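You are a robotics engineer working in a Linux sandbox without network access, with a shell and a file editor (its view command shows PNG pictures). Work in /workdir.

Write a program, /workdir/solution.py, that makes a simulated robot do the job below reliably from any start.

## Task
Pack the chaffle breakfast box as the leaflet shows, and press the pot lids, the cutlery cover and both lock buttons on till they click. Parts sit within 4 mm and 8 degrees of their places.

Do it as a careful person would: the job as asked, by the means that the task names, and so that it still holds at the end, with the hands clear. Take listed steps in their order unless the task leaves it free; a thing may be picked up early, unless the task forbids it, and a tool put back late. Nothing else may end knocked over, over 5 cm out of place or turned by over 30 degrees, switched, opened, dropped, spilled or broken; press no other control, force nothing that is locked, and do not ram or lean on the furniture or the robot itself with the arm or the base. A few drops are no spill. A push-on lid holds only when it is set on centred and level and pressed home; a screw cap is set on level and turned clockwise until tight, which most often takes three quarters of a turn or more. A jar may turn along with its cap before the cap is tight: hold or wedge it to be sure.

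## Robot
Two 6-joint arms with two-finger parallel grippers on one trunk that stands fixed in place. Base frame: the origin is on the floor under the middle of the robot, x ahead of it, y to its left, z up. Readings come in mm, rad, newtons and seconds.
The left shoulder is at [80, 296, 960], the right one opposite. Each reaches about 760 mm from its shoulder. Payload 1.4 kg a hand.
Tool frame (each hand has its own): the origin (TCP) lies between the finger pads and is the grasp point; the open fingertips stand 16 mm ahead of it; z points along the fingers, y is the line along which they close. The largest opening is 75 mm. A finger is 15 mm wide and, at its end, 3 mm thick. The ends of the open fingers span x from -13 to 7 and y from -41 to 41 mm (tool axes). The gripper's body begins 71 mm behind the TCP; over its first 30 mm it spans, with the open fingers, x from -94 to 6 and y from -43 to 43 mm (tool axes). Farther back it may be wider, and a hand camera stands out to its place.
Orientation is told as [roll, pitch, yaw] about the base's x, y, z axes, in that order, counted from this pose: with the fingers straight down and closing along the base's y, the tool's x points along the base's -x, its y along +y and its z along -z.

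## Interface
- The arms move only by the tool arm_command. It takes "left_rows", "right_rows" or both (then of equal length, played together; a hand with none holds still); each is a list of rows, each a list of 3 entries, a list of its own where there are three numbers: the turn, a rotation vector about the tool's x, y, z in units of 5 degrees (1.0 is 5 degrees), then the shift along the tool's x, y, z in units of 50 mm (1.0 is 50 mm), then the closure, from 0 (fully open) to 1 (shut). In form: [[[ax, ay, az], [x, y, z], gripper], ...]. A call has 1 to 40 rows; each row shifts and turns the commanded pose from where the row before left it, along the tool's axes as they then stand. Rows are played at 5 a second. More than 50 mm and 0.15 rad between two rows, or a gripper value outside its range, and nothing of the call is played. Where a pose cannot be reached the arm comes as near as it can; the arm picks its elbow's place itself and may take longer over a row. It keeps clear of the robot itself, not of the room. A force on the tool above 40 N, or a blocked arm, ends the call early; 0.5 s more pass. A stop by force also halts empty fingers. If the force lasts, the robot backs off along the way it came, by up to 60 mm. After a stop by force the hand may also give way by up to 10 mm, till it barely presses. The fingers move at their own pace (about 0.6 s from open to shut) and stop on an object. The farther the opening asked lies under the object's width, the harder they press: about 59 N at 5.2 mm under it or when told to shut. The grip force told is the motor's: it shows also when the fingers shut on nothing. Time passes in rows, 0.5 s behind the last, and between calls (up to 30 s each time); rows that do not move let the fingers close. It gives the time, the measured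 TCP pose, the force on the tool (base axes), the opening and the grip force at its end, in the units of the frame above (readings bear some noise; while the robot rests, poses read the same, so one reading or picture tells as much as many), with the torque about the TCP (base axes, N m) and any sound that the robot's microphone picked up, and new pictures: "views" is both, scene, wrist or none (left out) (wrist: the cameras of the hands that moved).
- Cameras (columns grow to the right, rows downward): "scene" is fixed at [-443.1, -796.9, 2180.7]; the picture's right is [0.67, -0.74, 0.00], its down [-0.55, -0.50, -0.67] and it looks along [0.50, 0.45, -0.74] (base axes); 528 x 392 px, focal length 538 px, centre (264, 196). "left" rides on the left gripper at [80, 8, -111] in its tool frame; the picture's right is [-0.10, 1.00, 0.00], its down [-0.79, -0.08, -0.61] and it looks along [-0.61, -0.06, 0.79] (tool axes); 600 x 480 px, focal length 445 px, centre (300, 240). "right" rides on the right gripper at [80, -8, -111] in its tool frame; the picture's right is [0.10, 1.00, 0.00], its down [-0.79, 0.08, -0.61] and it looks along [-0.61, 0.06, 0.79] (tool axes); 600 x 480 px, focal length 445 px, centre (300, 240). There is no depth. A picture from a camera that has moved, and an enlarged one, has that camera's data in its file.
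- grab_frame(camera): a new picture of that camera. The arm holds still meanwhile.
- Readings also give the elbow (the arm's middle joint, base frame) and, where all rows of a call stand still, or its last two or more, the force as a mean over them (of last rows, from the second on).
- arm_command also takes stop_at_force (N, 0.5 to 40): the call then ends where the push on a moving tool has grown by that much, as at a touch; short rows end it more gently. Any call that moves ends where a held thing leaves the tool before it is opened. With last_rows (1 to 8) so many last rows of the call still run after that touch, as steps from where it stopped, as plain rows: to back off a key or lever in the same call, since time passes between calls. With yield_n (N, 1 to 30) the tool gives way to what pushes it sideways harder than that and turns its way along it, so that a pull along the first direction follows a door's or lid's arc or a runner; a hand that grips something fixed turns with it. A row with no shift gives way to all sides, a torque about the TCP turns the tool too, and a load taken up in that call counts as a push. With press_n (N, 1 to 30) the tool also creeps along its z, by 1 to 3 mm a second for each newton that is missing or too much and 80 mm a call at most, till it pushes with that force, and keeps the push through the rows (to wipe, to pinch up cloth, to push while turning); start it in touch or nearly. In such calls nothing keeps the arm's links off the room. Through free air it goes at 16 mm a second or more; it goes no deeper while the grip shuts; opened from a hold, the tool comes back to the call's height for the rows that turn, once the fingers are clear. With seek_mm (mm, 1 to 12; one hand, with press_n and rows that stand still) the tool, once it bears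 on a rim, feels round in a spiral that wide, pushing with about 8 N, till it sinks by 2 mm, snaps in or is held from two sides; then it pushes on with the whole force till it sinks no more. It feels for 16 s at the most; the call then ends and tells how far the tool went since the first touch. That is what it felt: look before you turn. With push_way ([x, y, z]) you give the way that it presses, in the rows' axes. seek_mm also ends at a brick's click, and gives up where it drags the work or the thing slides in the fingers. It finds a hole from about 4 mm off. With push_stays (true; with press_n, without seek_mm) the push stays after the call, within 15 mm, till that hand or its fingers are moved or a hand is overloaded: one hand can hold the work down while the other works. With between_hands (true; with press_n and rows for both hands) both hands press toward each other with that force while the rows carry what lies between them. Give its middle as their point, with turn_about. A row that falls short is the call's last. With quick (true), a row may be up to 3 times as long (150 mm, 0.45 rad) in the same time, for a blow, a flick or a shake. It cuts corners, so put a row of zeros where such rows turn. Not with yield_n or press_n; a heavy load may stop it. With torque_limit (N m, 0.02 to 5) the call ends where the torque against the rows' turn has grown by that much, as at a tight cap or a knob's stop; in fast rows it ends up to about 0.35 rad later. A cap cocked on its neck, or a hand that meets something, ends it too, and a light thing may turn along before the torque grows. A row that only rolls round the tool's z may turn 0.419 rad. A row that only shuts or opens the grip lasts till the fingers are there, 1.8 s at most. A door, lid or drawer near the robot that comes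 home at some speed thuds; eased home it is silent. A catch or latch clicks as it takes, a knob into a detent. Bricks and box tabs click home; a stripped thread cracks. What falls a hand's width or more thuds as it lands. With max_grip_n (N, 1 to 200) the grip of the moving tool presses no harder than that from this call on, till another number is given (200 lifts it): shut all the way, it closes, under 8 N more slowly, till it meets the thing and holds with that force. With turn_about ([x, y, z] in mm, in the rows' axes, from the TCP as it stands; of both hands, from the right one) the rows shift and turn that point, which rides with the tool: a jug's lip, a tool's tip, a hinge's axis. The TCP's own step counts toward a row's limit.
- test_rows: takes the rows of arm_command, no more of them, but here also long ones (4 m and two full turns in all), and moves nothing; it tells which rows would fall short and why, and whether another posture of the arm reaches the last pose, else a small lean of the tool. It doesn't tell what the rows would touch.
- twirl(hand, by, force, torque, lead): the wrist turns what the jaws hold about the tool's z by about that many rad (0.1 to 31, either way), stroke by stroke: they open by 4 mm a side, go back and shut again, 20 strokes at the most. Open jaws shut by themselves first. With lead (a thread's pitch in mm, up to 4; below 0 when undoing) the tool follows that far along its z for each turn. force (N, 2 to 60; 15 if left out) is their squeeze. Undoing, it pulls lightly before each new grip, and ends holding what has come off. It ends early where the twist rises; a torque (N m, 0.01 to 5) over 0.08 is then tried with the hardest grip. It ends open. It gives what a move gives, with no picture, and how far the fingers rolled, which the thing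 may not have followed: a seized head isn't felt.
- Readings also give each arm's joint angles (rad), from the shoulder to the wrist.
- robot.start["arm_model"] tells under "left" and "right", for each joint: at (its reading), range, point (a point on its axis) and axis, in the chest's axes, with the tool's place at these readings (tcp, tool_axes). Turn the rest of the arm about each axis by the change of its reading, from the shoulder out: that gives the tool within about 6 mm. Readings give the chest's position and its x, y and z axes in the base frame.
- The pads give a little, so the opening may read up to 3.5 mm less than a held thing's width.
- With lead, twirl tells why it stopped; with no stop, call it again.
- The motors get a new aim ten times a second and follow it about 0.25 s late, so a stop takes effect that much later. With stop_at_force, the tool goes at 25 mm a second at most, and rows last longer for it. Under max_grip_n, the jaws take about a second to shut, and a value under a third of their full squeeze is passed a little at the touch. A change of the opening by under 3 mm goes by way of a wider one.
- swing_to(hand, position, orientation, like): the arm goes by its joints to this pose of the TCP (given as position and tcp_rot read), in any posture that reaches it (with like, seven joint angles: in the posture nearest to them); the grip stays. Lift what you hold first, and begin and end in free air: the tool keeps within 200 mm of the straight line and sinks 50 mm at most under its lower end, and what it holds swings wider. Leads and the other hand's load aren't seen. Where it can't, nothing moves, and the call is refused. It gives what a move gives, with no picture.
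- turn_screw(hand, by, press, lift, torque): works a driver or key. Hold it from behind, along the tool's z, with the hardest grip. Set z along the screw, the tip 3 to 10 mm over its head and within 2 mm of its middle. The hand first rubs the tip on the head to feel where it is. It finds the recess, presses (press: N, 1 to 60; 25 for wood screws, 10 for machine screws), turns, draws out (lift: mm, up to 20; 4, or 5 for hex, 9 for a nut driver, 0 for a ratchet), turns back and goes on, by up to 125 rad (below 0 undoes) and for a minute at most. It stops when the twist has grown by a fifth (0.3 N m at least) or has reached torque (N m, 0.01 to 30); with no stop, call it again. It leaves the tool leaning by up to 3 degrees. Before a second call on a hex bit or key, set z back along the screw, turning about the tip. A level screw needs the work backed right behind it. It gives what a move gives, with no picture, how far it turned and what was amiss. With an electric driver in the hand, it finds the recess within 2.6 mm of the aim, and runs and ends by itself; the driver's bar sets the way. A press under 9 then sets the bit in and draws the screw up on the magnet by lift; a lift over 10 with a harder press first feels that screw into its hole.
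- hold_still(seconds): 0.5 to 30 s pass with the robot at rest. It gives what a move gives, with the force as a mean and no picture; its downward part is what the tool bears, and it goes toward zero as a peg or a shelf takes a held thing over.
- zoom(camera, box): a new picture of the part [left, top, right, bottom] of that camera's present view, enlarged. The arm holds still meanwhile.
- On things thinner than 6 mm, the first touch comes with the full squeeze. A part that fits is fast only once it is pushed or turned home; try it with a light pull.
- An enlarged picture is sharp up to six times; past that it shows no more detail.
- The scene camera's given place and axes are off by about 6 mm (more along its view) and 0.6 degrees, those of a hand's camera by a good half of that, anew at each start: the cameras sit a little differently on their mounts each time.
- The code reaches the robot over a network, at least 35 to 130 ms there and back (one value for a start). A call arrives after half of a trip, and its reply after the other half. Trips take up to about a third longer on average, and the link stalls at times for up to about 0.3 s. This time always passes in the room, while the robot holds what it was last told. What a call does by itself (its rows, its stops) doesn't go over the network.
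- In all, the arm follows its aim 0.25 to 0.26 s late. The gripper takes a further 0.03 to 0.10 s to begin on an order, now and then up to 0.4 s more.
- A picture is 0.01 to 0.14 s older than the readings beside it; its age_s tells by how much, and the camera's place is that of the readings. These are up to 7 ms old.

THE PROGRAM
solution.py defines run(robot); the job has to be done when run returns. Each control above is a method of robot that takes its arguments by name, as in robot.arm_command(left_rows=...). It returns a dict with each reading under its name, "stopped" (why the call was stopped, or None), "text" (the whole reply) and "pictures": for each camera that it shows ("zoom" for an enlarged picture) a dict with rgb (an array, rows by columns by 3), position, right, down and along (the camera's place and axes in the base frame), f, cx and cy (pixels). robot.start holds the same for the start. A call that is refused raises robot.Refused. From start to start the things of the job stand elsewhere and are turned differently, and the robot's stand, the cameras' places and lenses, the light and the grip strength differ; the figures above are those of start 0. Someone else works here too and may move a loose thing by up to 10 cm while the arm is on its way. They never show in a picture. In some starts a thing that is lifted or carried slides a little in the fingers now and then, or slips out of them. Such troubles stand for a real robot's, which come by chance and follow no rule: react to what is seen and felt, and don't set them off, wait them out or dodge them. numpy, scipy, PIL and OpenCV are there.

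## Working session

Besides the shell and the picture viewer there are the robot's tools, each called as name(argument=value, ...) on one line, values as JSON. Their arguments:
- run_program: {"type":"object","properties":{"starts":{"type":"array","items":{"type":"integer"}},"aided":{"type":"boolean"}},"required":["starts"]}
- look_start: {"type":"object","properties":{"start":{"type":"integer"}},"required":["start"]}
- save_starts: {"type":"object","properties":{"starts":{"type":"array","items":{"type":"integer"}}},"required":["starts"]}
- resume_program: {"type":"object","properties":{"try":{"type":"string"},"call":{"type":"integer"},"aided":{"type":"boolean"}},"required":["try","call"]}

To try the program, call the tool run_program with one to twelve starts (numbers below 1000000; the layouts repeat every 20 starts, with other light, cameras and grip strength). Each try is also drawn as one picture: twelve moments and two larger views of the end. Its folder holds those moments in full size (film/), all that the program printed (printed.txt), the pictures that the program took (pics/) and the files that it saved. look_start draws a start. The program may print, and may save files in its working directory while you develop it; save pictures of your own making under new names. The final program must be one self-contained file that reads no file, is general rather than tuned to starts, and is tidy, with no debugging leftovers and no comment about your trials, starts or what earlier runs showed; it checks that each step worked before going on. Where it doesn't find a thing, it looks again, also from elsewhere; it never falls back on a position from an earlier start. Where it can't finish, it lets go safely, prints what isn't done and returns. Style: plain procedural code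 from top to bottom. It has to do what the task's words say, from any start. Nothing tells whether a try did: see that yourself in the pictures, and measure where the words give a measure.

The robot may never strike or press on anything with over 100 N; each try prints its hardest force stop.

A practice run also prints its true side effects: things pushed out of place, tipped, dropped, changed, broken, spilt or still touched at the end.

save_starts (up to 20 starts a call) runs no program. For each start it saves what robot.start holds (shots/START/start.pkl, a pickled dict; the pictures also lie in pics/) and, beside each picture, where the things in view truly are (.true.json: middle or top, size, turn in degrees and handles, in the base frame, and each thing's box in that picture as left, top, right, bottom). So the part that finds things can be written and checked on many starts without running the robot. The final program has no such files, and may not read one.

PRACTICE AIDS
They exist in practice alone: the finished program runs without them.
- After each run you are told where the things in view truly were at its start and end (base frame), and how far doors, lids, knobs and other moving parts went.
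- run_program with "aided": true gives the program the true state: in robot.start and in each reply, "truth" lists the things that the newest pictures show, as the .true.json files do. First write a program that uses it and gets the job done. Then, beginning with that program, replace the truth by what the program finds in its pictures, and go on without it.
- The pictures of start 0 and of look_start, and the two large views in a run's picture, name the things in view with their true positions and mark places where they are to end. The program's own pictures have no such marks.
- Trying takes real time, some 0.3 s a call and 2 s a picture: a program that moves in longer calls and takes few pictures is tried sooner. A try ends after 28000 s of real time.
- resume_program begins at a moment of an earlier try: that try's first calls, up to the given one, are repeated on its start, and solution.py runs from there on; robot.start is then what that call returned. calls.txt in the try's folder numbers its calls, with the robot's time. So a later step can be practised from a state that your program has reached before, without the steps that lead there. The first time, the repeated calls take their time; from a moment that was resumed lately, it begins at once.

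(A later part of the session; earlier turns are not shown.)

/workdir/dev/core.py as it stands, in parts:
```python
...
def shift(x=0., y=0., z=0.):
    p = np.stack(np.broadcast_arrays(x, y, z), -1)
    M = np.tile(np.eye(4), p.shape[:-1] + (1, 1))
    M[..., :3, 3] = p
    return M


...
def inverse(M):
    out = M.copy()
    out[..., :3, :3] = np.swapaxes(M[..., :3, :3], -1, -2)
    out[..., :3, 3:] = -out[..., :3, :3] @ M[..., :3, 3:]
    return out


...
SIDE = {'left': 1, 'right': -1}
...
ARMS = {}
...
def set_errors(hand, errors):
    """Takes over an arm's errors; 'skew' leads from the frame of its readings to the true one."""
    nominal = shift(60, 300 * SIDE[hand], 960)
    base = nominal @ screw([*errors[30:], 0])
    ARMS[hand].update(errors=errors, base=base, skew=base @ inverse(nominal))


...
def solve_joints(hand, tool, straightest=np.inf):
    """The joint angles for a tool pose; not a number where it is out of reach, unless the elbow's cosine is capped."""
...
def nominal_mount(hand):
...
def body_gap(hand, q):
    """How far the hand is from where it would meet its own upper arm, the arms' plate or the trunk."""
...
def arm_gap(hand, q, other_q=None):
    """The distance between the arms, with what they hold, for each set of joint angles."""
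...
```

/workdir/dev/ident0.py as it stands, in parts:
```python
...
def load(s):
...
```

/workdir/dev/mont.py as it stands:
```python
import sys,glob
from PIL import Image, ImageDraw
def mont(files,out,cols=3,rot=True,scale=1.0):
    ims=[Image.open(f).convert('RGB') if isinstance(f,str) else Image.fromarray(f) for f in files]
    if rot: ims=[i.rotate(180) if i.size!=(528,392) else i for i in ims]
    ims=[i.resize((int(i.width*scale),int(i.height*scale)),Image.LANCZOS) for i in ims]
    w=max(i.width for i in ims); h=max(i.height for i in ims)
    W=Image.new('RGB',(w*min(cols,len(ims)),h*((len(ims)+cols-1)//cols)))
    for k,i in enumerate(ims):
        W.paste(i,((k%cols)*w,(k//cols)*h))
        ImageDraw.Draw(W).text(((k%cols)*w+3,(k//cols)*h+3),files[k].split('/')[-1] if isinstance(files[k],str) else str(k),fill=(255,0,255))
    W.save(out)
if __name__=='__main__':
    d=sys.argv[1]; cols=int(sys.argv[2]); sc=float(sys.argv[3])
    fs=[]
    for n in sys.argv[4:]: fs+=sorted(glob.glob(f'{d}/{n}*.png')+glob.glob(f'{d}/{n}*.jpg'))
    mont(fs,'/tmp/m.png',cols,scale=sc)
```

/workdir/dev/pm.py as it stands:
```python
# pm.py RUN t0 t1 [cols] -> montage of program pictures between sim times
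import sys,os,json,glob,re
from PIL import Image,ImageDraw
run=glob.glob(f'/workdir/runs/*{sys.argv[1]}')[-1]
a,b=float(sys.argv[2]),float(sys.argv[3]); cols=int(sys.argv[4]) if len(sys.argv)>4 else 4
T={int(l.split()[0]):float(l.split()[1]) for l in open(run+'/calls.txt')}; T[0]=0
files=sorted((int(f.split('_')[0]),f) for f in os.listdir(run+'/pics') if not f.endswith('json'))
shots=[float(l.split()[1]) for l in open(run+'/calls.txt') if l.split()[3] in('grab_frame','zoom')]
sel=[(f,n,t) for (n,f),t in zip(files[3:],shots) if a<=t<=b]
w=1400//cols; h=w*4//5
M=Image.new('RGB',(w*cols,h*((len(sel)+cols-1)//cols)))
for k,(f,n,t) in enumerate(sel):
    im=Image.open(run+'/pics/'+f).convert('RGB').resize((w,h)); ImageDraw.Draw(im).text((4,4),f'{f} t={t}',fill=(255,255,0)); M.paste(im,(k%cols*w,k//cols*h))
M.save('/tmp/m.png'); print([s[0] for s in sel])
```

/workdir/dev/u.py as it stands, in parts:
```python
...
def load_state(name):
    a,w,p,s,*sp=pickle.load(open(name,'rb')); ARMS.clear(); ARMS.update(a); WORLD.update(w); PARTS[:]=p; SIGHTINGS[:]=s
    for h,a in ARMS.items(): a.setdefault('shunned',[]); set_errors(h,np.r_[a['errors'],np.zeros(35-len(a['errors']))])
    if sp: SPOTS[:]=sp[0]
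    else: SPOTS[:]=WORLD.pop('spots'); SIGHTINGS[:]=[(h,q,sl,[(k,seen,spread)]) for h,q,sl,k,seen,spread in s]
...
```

```bash
cd /workdir; sed -n 203,224p src/e_vision.py; sed -n 146,162p src/g_finding.py; sed -n 1,166p dev/drv.py | cut -c1-220
```

```text
def overlap(view, maps, shape, poses):
    """How well a part at each pose fills a patch of its colour and ends where that ends."""
    colour, seen = maps
    X = apply(inverse(view['pose']) @ poses, shape['hull'])
    u = pixels(view, X).astype(np.float32)
    each = np.arange(len(u))[:, None]
    corners = u[each, (u @ COMPASS).argmax(1)]
    sides = np.roll(corners, -1, 1) - corners
    length = norm(sides) + 1e-6
    done = np.cumsum(length, 1)
    s = (np.arange(28, dtype=np.float32) + 0.5) / 28 * done[:, -1:]
    k = (done[:, None] < s[..., None]).sum(2)
    along = sides[each, k] / length[each, k, None]
    rim = corners[each, k] + along * (s - done[each, k] + length[each, k])[..., None]
    middle, out = rim.mean(1, keepdims=True), along[..., ::-1] * np.float32([1, -1])
    total = 0.
    for scale, margin, gain in ((0.3, 0, 0.25), (0.65, 0, 0.35), (0.92, 0, 0.4), (1.03, 2.5, -0.35), (1.14, 4, -0.25)):
        p = middle + (rim - middle) * scale + out * margin + 1
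        total = total + gain * (lookup(seen, p) * (lookup(colour, p) - (0.3 if gain > 0 else 0))).mean(1)
    return np.where(X[..., 2].min(1) > 30, total, 0)


def likeness(shape, pose, views, others):
    """How well a part's colour fills just what would be seen of it, from 0 to 1; other parts account for their own colour."""
    both, either = 0., 0.
    for view in views:
        u, eye = pixels(view, apply(inverse(view['pose']) @ pose, shape['hull'])), view['pose'][:3, 3]
        margin = 0.3 * np.ptp(u, axis=0).max()
        u = np.stack(np.meshgrid(*np.linspace(u.min(0) - margin, u.max(0) + margin, 48).T), -1).reshape(-1, 2)
        u = u[lookup(view['free'], u + 1) > 0]
        rays = np.c_[(u - view['centre']) / view['f'], np.ones(len(u))] @ view['pose'][:3, :3].T
        ends = [ray_ends(eye, rays, moved(pose, shape['solids'])) - 1] + [ray_ends(eye, rays, solids_of([other])) for other in others]
        first, shown = np.argmin([(TABLE - 6 - eye[2]) / np.minimum(rays[:, 2], -0.01)] + ends, 0), lookup(colour_map(view, shape['colour']), u)
        shares = np.bincount(first, shown, 2) / (np.bincount(first, minlength=2) + 1e-6)
        stray = np.where(first == 0, WORLD['table'][cells(on_plane(view, u, TABLE))], (first > 1) & (shares[first] < 0.3))
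        both, either = both + shown[first == 1].sum(), either + (first == 1).sum() + shown[stray].sum()
    return both / (either + 40)


"""development driver: logging, checkpoints, debug pictures"""
import sys; sys.path.insert(0,'/workdir/dev')
from u import *
import resource, core, u, functools, traceback, glob, zlib, json, re
START=os.getcwd().split('start')[-1]; CALLS=[0]; DEPTH=[0]
def L(*a):
    with open('log.txt','a') as f: print('%6.1f c%d p%d'%(WORLD.get('t') or 0,CALLS[0],len(u.LOG)),' '*DEPTH[0]+' '.join(x if isinstance(x,str) else '%.2f'%x if isinstance(x,float) else str(x) for x in a),file=f)
class Counting:
    def __init__(s,r): s.r=r; s.start=r.start; s.Refused=r.Refused
    def __getattr__(s,n):
        f=getattr(s.r,n)
        def g(**k):
            CALLS[0]+=1
            try: r=f(**k)
            except s.Refused as e: L('REFUSED',n,str(e)[:300]); raise
            tx=r.get('text','')
            extra=[l for l in tx.split('\n') if l.strip() and not re.match(r'(stops so far|t:|left_|right_|\w+ joints allow|chest|picture|truth|\s*(left|right|zoom|scene):)',l)]
            if extra and n not in('grab_frame','zoom','swing_to'): L('TEXT',' | '.join(extra)[:400], *(['q']+[str(r[h+'_joint angles']) for h in SIDE if h+'_rows' in k] if 'reach' in tx else []))
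            if 'truth' in r and r['truth']: WORLD['truth']=r['truth']
            return r
        return g
def wrap(name,pre=None,post=None):
    f=getattr(core,name)
    @functools.wraps(f)
    def g(*a,**k):
        if pre: L(name,*pre(*a,**k)); DEPTH[0]+=1
        try: r=f(*a,**k)
        finally: DEPTH[0]-=bool(pre)
        if post:
            o=post(r,*a,**k)
            if o is not None: L(name+' ->',*o)
        return r
    setattr(core,name,g)
def sd(M): v=unscrew(M); return str(np.r_[v[:3],v[3:]/DEG].round(1))
def tdesc(t): return 'lean%.0f roll%.0f'%(np.degrees(np.arccos(-t[2,2])),np.degrees(np.arcsin(abs(t[2,1]))))
def snap(views,parts,tag):
    ims=[draw(v,[(KINDS[p['kind']],p['pose'],(255,0,255) if k==len(parts)-1 else (0,255,255)) for k,p in enumerate(parts)]) for v in views]
    os.makedirs('dbg',exist_ok=True)
    for v,im in zip(views,ims): cv2.imwrite('dbg/%03d.jpg'%v.get('n',0),im[...,::-1],[cv2.IMWRITE_JPEG_QUALITY,88])
def true_rel(part):
    T=WORLD.get('truth') or []; b=[t for t in T if t['name']=='breakfast box']; box=WORLD['box']['pose']
    c=[t for t in T if NAMES.get(t['name'],t['name'])==part['kind']]
    if not b or not c: return ''
    B=shift(*b[0]['centre'][:2],740)@about(2,b[0]['yaw']*DEG); mine=apply(inverse(box),[centre_of(part)])[0]
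    e=min((apply(inverse(B),[t['centre']])[0]-mine for t in c),key=norm); return 'truth-mine '+str(e.round(1))
def hooks():
    record()
    oo=core.observe
    def observe(views,things):
        core.update_held(); b=[p['pose'].copy() for p,_ in things]; r=oo(views,things)
        L('observe',*['%s s%.2f d%s'%(p['kind'],s,sd(inverse(B)@p['pose'])) for (p,_),s,B in zip(things,r[1],b)],'warp',*[sd(inverse(tool_pose(v['hand']))@r[0][v['hand']]@tool_pose(v['hand'])) for v in views[-1:]],true_r
        snap(views,[p for p,_ in things],'o'); return r
    core.observe=observe
    sh=core.find_in_hand
    def still_held(part,views,*a):
        g=part['grasp'].copy(); r=sh(part,views,*a); core.update_held(); snap(views,[part],'h')
        if not r or abs(g-part['grasp']).max()>0: L('in_hand',r,'slid',sd(part['grasp']@inverse(g)))
        return r
    core.find_in_hand=still_held
    wrap('grab',lambda h,p,g:(h,p['kind'],centre_of(p).round(),'mark',float(g['mark'][0]),'which',g['which'][0],'span %.0f'%g['span'][0],'' if g['sound'][0] else 'UNSOUND',tdesc(p['pose']@g['tool'][0]),'at',g['grip'][0][
    wrap('set_down',lambda p,t,w,b=None:(p['hand'],p['kind'],t['poses'](w)[0][:3,3].round(),'drop',float(t['drop'](w)[0]),tdesc(t['poses'](w)[0]@inverse(p['grasp']))))
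    wrap('hand_over',lambda p,plan:(p['hand'],p['kind'],plan['pose'][:3,3].round(),plan['taken']['grip'][0][:3,3].round(),'mark',float(plan['mark'])))
    wrap('look_for',lambda p:(p['kind'],),lambda r,p:(centre_of(p).round(),p['pose'][2,:3].round(2)))
    wrap('find_box',lambda:(),lambda r:(WORLD['box']['pose'][:3,3].round(),))
    wrap('recover',lambda t:SETBACKS.__setitem__(0,SETBACKS[0]+1) or ('!!!',str(t) if isinstance(t,Setback) else ''.join(traceback.format_exception(t))[-900:],[a['opening'] for a in ARMS.values()]))
    wrap('press_home',lambda p:(p['kind'],),lambda r,p:(r,)); wrap('search',None,lambda r,n,*a:(n,float(r[0]),None if r[1] is None else (apply(r[1],[KINDS[n]['middle']])[0].round(),r[1][2,:3].round(2)))); wrap('ease_off_
    wrap('let_go',None,lambda r,h,s:(ARMS[h]['opening'],) if s==3 else None)
    ol=core.look_from
    def look_from(*a):
        if WORLD['t']>LIMIT[0]: raise TimeUp()
        return ol(*a)
    core.look_from=look_from
    wrap('lower',None,lambda r,h,g,hs,*a:(np.round(hs,1),'left',float(r),'F',ARMS[h]['force'].round(),'xy',(tool_pose(h)-g)[:2,3].round(1)))
    wrap('settle',None,lambda r,h,g,tol=0.7,*a,**k:(r.round(1),) if norm(r)>tol*1.4 else None)
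    wrap('drag',lambda h,t,l,p:(l['kind'],sd(inverse(l['pose'])@p),tdesc(t)),lambda r,h,t,l,p:(centre_of(l).round(),)); wrap('press',lambda h,g,p,n:(h,),lambda r,h,g,p,n:(WORLD['heard']-n,(apply(tool_pose(h),[p])-apply(g
    wrap('find_again',None,lambda r,p,v,*a:(p['kind'],r,centre_of(p).round(),float(heading(p['pose'])/DEG)))
    os_=core.send
    def send(hand,*a,**k):
        q0=ARMS[hand]['q'].copy(); a0=ARMS[hand]['aim'].copy(); r=os_(hand,*a,**k)
        with open('sends.pkl','ab') as f: pickle.dump((hand,q0,a0,ARMS[hand]['aim'],ARMS[hand]['q'],ARMS[hand]['force'],sys._getframe(1).f_code.co_name,sys._getframe(2).f_code.co_name,ARMS[hand]['part'] and ARMS[hand]['p
        return r
    core.send=send
    wrap('tip_in',lambda h,p,P,g,m:(),lambda r,h,p,P,g,m:(None,) if r is None else (tdesc(r[0]),r[1][:3,3].round(),'opening',ARMS[h]['opening'],(tool_pose(h)-r[0])[:3,3].round(1)))
    wrap('refit_riders',None,lambda r,p,v:[(x['lost'],round(float(unscrew(inverse(p['pose'])@x['pose'])[3]/DEG))) for x in riders(p) if not x.get('done')])
    wrap('draw_near',lambda p:(p['kind'],centre_of(p).round(),p['pose'][2,:3].round(1),round(float(heading(p['pose'])/DEG))),lambda r,p:(centre_of(p).round(),p['pose'][2,:3].round(1),round(float(heading(p['pose'])/DEG)))
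    wrap('slide',None,lambda r,h,g,*a,**k:(tdesc(g),'yaw %.0f'%np.degrees(np.arctan2(g[1,2],g[0,2])),apply(g,[[0,0,16]])[0].round(),(tool_pose(h)-g)[:3,3].round(1),ARMS[h]['force'].round()) if sys._getframe(2).f_code.co_
    wrap('still_seated',None,lambda r,p,v:(p['kind'],r,p['found'],snap(v,[WORLD['box']]+core.riders(WORLD['box']),'a')))
    wrap('way_down',None,lambda r,*a:(float(top_mark(r)),))
    wrap('box_goal',None,lambda r:(WORLD['box']['pose'][:2,3].round(),r[0][:2,3].round(),[p['kind'] for p in r[1]]))
    wrap('seat_error',None,lambda r,p,s:(p['kind'],r[0].round(1),float(r[1])))
def checkpoint(step):
    WORLD['step']=step; core.read(WORLD['robot'].hold_still(seconds=0.5))
    b=zlib.compress(pickle.dumps((ARMS,{k:v for k,v in WORLD.items() if k!='robot'},PARTS,SIGHTINGS,SPOTS,CALLS[0])),1)
    open('/workdir/ck/%s_%.1f.ck'%(START,WORLD['t']),'wb').write(b); L('=== CHECKPOINT step',step,'call',CALLS[0],'cpu %.0f'%time.process_time(),'rss',resource.getrusage(0).ru_maxrss//1024,time.strftime('%H:%M'))
def restore(name):
    a,w,p,s,sp,c=pickle.loads(zlib.decompress(open(name,'rb').read())); ARMS.clear(); ARMS.update(a); [x.setdefault('shunned',[]) for x in ARMS.values()]; WORLD.update(w); PARTS[:]=p; SIGHTINGS[:]=s; SPOTS[:]=sp; CALLS[0
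def setup(robot):
    hooks(); robot=Counting(robot); t=robot.start['t']
    if t>1:
        restore(min(glob.glob('/workdir/ck/%s_*.ck'%START),key=lambda f:abs(float(f.split('_')[-1][:-3])-t))); WORLD['robot']=robot; t0=WORLD['t']; core.read(robot.start)
        if abs(t0-t)>1:
            for h,a in ARMS.items(): a['closure']=1-a['opening']/FULL_OPENING; core.resync(h)
    return robot
class TimeUp(Exception): pass
def prepare(robot):
    robot=setup(robot); core.print=lambda *a:None
    if robot.start['t']<1:
        core.begin(robot); WORLD['tag']='cal'; core.make_ready(); WORLD['tag']='work'; checkpoint(0)
        d='/workdir/states/start%d'%(int(START)%20); os.makedirs(d,exist_ok=True); save_state(d+'/state.pkl')
def main(robot,steps=range(20),limit=1900):
    k=-1; failed=[]; LIMIT[0]=limit
    try:
        prepare(robot)
        for k in [k for k in steps if k>=WORLD['step']]:
            L('##### STEP',k,STEPS[k][0])
            try:
                for e in core.persist(core.misplaced) if k==14 else (): L('!!! REDO',e[0]); core.persist(core.do_step,*e,tries=TRIES[0])
                core.persist(core.do_step,*STEPS[k],tries=TRIES[0]); core.persist(core.press_anew)
            except TROUBLES as e:
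                L('GIVING UP STEP',k,str(e)); failed.append((k,str(e))); core.make_safe()
                if k in(0,10,11,14): break
                bad=[p for p in PARTS if p['kind']==STEPS[k][0] and not p.get('done')]
                bad=max(bad,key=lambda p:(p['pose'] is None,bool(p.get('lost')),p['pose'] is not None and norm(centre_of(p)-shoulder('left')))); bad.update(done=True,lost=False)
                if bad['pose'] is None: PARTS[:]=[p for p in PARTS if p is not bad]
            checkpoint(k+1)
        core.make_safe(); core.print=print; core.report(); print('ended, setbacks',SETBACKS[0],'failed',failed)
    except TimeUp: L('TIME UP',k); print('time up at',k,failed)
    except Exception: L(traceback.format_exc()[-1500:]); print('FAILED',k)
TRIES=[6]; SETBACKS=[0]; LIMIT=[1e9]

def far(robot,kinds=('chaffle','ice pack'),least=660,seed=None):
    """pick the farthest parts and park them"""
    try:
        if robot: prepare(robot)
        if seed is not None: core.RANDOM.bit_generator.state=np.random.default_rng(seed).bit_generator.state
        LIMIT[0]=WORLD['t']+400; res=[]
        for p in list(PARTS):
            d=min(norm((centre_of(p)-shoulder(h))[:2]) for h in SIDE)
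            if p['kind'] in kinds and d>least and not p.get('done'):
                L('##### FAR',p['kind'],d); n=SETBACKS[0]
                try: core.persist(core.deliver,p,lambda maps:core.parking(p,maps,list(SIDE)),tries=3); res.append((p['kind'],round(d),'ok',SETBACKS[0]-n))
                except TROUBLES as e: L('GIVING UP',str(e)); res.append((p['kind'],round(d),str(e))); core.make_safe(); p['lost']=False
        print(res)
    except TimeUp: print('time up')
    except Exception: L(traceback.format_exc()[-1500:]); print('FAILED')

def strokes(robot):
    """try strokes on the flat chaffle and the ice pack"""
    try:
        prepare(robot); LIMIT[0]=WORLD['t']+400
        flat=[p for p in PARTS if p['kind']=='chaffle' and p['pose'][2,2]<0.5]; st=[p for p in PARTS if p['kind']=='chaffle' and p['pose'][2,2]>0.5]
        st.sort(key=lambda p:-min(norm((centre_of(p)-shoulder(h))[:2]) for h in SIDE))
        for p in flat[:1]+st[:1]+[p for p in PARTS if p['kind']=='ice pack']:
            for c in (0,2):
                core.CROSSWISE[0]=c; L('##### FAR stroke',c)
                try: core.draw_near(p)
                except TROUBLES as e: L('!!!',str(e)); core.recover(e)
    except TimeUp: print('time up')
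    except Exception: L(traceback.format_exc()[-1500:]); print('FAILED')
def far2(robot,steps=(0,1,2)):
    try:
        prepare(robot)
        for k in [k for k in steps if k>=WORLD['step']]:
            L('##### STEP',k,STEPS[k][0]); core.persist(core.do_step,*STEPS[k],tries=5); checkpoint(k+1)
    except Exception: L(traceback.format_exc()[-1500:]); print('FAILED'); return
    far(None)
```

```bash
cd /workdir; cat runs/037_start128/pics/237_right.json; echo; cat runs/037_start128/pics/240_left.json; echo; cat > /tmp/t3.py <<'E'
import sys; sys.path.insert(0,'/workdir/dev')
from u import *
import core, json
load_state('/workdir/states/start8/state.pkl')
def tool(h,f):
    d=json.load(open('/workdir/runs/037_start128/pics/'+f)); M=np.eye(4); M[:3,:3]=np.c_[d['right'],d['down'],d['along']]; M[:3,3]=d['position']; return M@inverse(nominal_mount(h))
for h in SIDE: set_errors(h,np.zeros_like(ARMS[h]['errors']))
qr=solve_joints('right',tool('right','237_right.json')); T=tool('left','240_left.json'); print(T.round(2),tool('right','237_right.json').round(2))
for d in ([0,0,0],[0,0,-50],[-65,32,-50],[-100,50,-50],[-130,60,-50]):
    q=solve_joints('left',shift(*d)@T); print(d,q.round(2),arm_gap('left',q,qr),body_gap('left',q))
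E
python3 /tmp/t3.py; python3 dev/pm.py 037_start137 870 915 5
```

```text
{"position": [315.2, -243.4, 1056.9], "right": [-0.8693, 0.4823, -0.1078], "down": [0.2189, 0.5713, 0.791], "along": [0.4431, 0.6641, -0.6022], "f": 445.2, "cx": 300.0, "cy": 240.0, "age_s": 0.105}
{"position": [451.6, 129.2, 946.3], "right": [0.9629, 0.2379, 0.1277], "down": [0.0664, -0.6672, 0.7419], "along": [0.2617, -0.7059, -0.6583], "f": 445.2, "cx": 300.0, "cy": 240.0, "age_s": 0.087}
[[ -0.3    0.94   0.17 487.31]
 [  0.93   0.33  -0.15  34.72]
 [ -0.2    0.11  -0.97 853.31]
 [  0.     0.     0.     1.  ]] [[  -0.53   -0.82    0.22  375.26]
 [  -0.81    0.56    0.18 -154.32]
 [  -0.27   -0.08   -0.96  971.44]
 [   0.      0.      0.      1.  ]]
[0, 0, 0] [ 0.6   0.93  0.97  1.02  1.54 -0.64] 75.7237003545136 178.03717695760102
[0, 0, -50] [ 0.6   0.97  1.09  0.85  1.54 -0.64] 73.90414560823129 201.60702962013278
[-65, 32, -50] [ 0.62  0.69  1.61  0.62  1.54 -0.62] 76.20298744939873 184.54454338993628
[-100, 50, -50] [ 0.64  0.56  1.83  0.53  1.55 -0.61] 80.13857497782595 149.54454839552437
[-130, 60, -50] [ 0.66  0.47  1.98  0.47  1.55 -0.58] 79.49208778117296 119.54455857795517
['703_left.png', '704_right.png', '724_left.png', '729_left.png', '739_left.png']
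```

View /tmp/m.png

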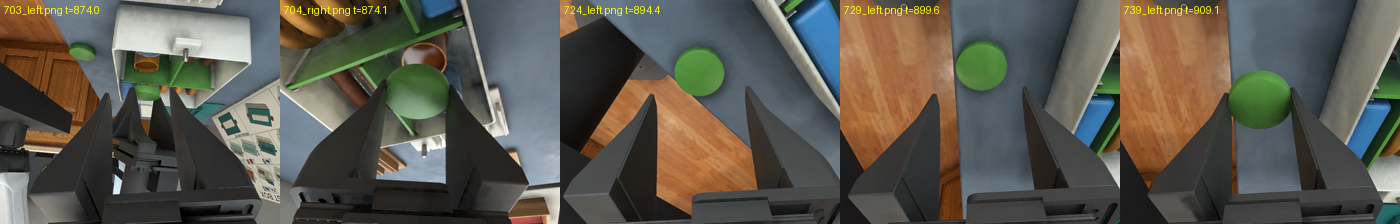

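```bash
cd /workdir; grep -n "no free way" src/*.py; sed -n 42,52p src/f_looking.py; python3 - <<'E'
from PIL import Image
a=Image.open('/workdir/runs/037_start128/film/11_318s.png'); print(a.size)
b=Image.open('/workdir/runs/037_start128/film/10_283s.png')
w,h=a.size
M=Image.new('RGB',(1400,600))
for k,im in enumerate((b,a)): M.paste(im.crop((int(w*.25),int(h*.25),int(w*.85),int(h*.95))).resize((700,600),Image.LANCZOS),(700*k,0))
M.save('/tmp/m.png')
E
grep -h "out of reach" runs/0[23]*/log.txt | grep TEXT | cut -c1-420 | tail -30
```

```text
src/d_space.py:223:        raise Setback(f'no free way for the {hand} arm')
def look_from(hand, choices, maps):
    """A picture from the first of the choices that the arm can get to."""
    for q in choices[:6]:
        try:
            travel(hand, q, maps, rest=1)
            return take(hand)
        except Setback:
            pass
    raise Setback(f'the {hand} camera has no place to look from')


(640, 400)
 197.7 c130 p42  TEXT left hand out of reach, approached as far as the arm can: row 12 (row 12: the arm would meet the other arm; short by 5.0 mm and 0.0 rad) q [0.791, 0.766, 0.0, 1.513, 0.803, 1.562, -0.794]
  36.0 c26 p10 TEXT left hand out of reach, approached as far as the arm can: row 19 (row 19: the arm would meet the other arm; short by 24.0 mm and 0.035 rad) q [1.285, 0.855, 0.0, 0.923, 0.716, 1.97, 1.892]
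 811.4 c591 p123  TEXT right hand out of reach, approached as far as the arm can: row 2 (row 2: the arm would meet the robot's body; short by 6.0 mm and 0.0 rad) q [0.956, 0.527, 0.0, 1.944, 0.408, 1.822, 0.904]
 384.9 c266 p69  TEXT left hand out of reach, approached as far as the arm can: row 21 (row 21: the arm would meet the robot's body; short by 12.0 mm and 0.0 rad) q [1.264, 0.585, 0.0, 1.667, 0.304, 2.559, 0.855]
 390.6 c268 p69  TEXT left hand out of reach, approached as far as the arm can: row 1 (row 1: the arm would meet the robot's body; short by 5.0 mm and 0.0 rad) q [1.262, 0.585, 0.0, 1.669, 0.3, 2.557, 0.855]
 392.9 c270 p69  TEXT left hand out of reach, approached as far as the arm can: row 1 (row 1: the arm would meet the robot's body; short by 4.0 mm and 0.0 rad) q [1.262, 0.588, 0.0, 1.67, 0.291, 2.557, 0.855]
 395.0 c272 p69  TEXT left hand out of reach, approached as far as the arm can: row 1 (row 1: the arm would meet the robot's body; short by 4.0 mm and 0.0 rad) q [1.262, 0.588, 0.0, 1.67, 0.291, 2.557, 0.855]
 397.1 c274 p69  TEXT left hand out of reach, approached as far as the arm can: row 2 (row 2: the arm would meet the robot's body; short by 8.0 mm and 0.0 rad) q [1.26, 0.588, 0.0, 1.672, 0.29, 2.555, 0.853]
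 399.5 c276 p69  TEXT left hand out of reach, approached as far as the arm can: row 1 (row 1: the arm would meet the robot's body; short by 4.0 mm and 0.0 rad) q [1.26, 0.588, 0.0, 1.672, 0.29, 2.555, 0.852]
1196.2 c876 p219   TEXT left hand out of reach, approached as far as the arm can: row 5 (row 5: the arm would meet the other arm; short by 32.0 mm and 0.122 rad) q [0.37, -0.044, 0.0, 1.904, 0.827, 1.4, -0.89]
1202.2 c878 p219   TEXT left hand out of reach, approached as far as the arm can: row 1 (row 1: the arm would meet the other arm; short by 18.0 mm and 0.122 rad) q [0.367, -0.044, 0.0, 1.904, 0.826, 1.398, -0.901]
1205.4 c882 p220   TEXT left hand out of reach, approached as far as the arm can: row 2 (row 2: the arm would meet the other arm; short by 15.0 mm and 0.14 rad) q [0.269, 0.023, 0.0, 1.843, 0.812, 1.293, -1.342]
1208.6 c886 p221   TEXT left hand out of reach, approached as far as the arm can: row 3 (row 3: the arm would meet the other arm; short by 24.0 mm and 0.105 rad) q [0.403, -0.072, 0.0, 1.915, 0.791, 1.475, -0.932]
 920.5 c680 p149   TEXT left hand out of reach, approached as far as the arm can: row 2 (row 2: the arm would meet the other arm; short by 15.0 mm and 0.052 rad) q [0.403, 0.354, 0.0, 1.34, 1.243, 1.417, -0.977]
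 923.0 c684 p150   TEXT left hand out of reach, approached as far as the arm can: row 3 (row 3: the arm would meet the other arm; short by 4.0 mm and 0.035 rad) q [0.396, 0.337, 0.0, 1.403, 1.262, 1.419, -1.241]
1152.6 c879 p195 TEXT left hand out of reach, approached as far as the arm can: row 8 (row 8: the arm would meet the other arm; short by 6.0 mm and 0.035 rad) q [1.199, 0.023, 0.0, 1.97, 0.866, 2.243, -0.326]
 238.9 c121 p42  TEXT left hand out of reach, approached as far as the arm can: row 23 (row 23: the arm would meet the other arm; short by 6.0 mm and 0.035 rad) q [0.485, 1.072, 0.0, 0.723, 1.161, 1.239, -0.785]
 245.3 c123 p42  TEXT left hand out of reach, approached as far as the arm can: row 2 (row 2: the arm would meet the other arm; short by 4.0 mm and 0.035 rad) q [0.487, 1.063, 0.0, 0.768, 1.119, 1.236, -0.806]
 247.3 c125 p42  TEXT left hand out of reach, approached as far as the arm can: row 3 (row 3: the arm would meet the other arm; short by 4.0 mm and 0.017 rad) q [0.536, 1.045, 0.0, 0.829, 1.08, 1.239, -0.899]
 249.5 c127 p42  TEXT left hand out of reach, approached as far as the arm can: row 3 (row 3: the arm would meet the other arm; short by 7.0 mm and 0.052 rad) q [0.538, 1.084, 0.0, 0.745, 1.133, 1.227, -0.953]
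 251.7 c129 p42  TEXT left hand out of reach, approached as far as the arm can: row 3 (row 3: the arm would meet the other arm; short by 4.0 mm and 0.052 rad) q [0.534, 1.035, 0.0, 0.864, 1.023, 1.218, -0.941]
 254.1 c131 p42  TEXT left hand out of reach, approached as far as the arm can: row 2 (row 2: the arm would meet the other arm; short by 7.0 mm and 0.035 rad) q [0.536, 1.037, 0.0, 0.862, 1.025, 1.218, -0.948]
 277.4 c142 p43  TEXT left hand out of reach, approached as far as the arm can: row 1 (row 1: the arm would meet the other arm; short by 4.0 mm and 0.0 rad) q [0.534, 1.025, 0.0, 0.965, 1.094, 1.381, -1.052]
 469.9 c281 p66  TEXT left hand out of reach, approached as far as the arm can: row 11 (row 11: the arm would meet the other arm; short by 9.0 mm and 0.017 rad) q [0.635, 0.883, 0.0, 1.044, 0.953, 1.265, -0.745]
1030.7 c703 p147  TEXT left hand out of reach, approached as far as the arm can: row 1 (row 1: the arm would meet the other arm; short by 19.0 mm and 0.035 rad) q [0.935, 0.836, 0.0, 1.168, 0.99, 1.595, -0.564]
```

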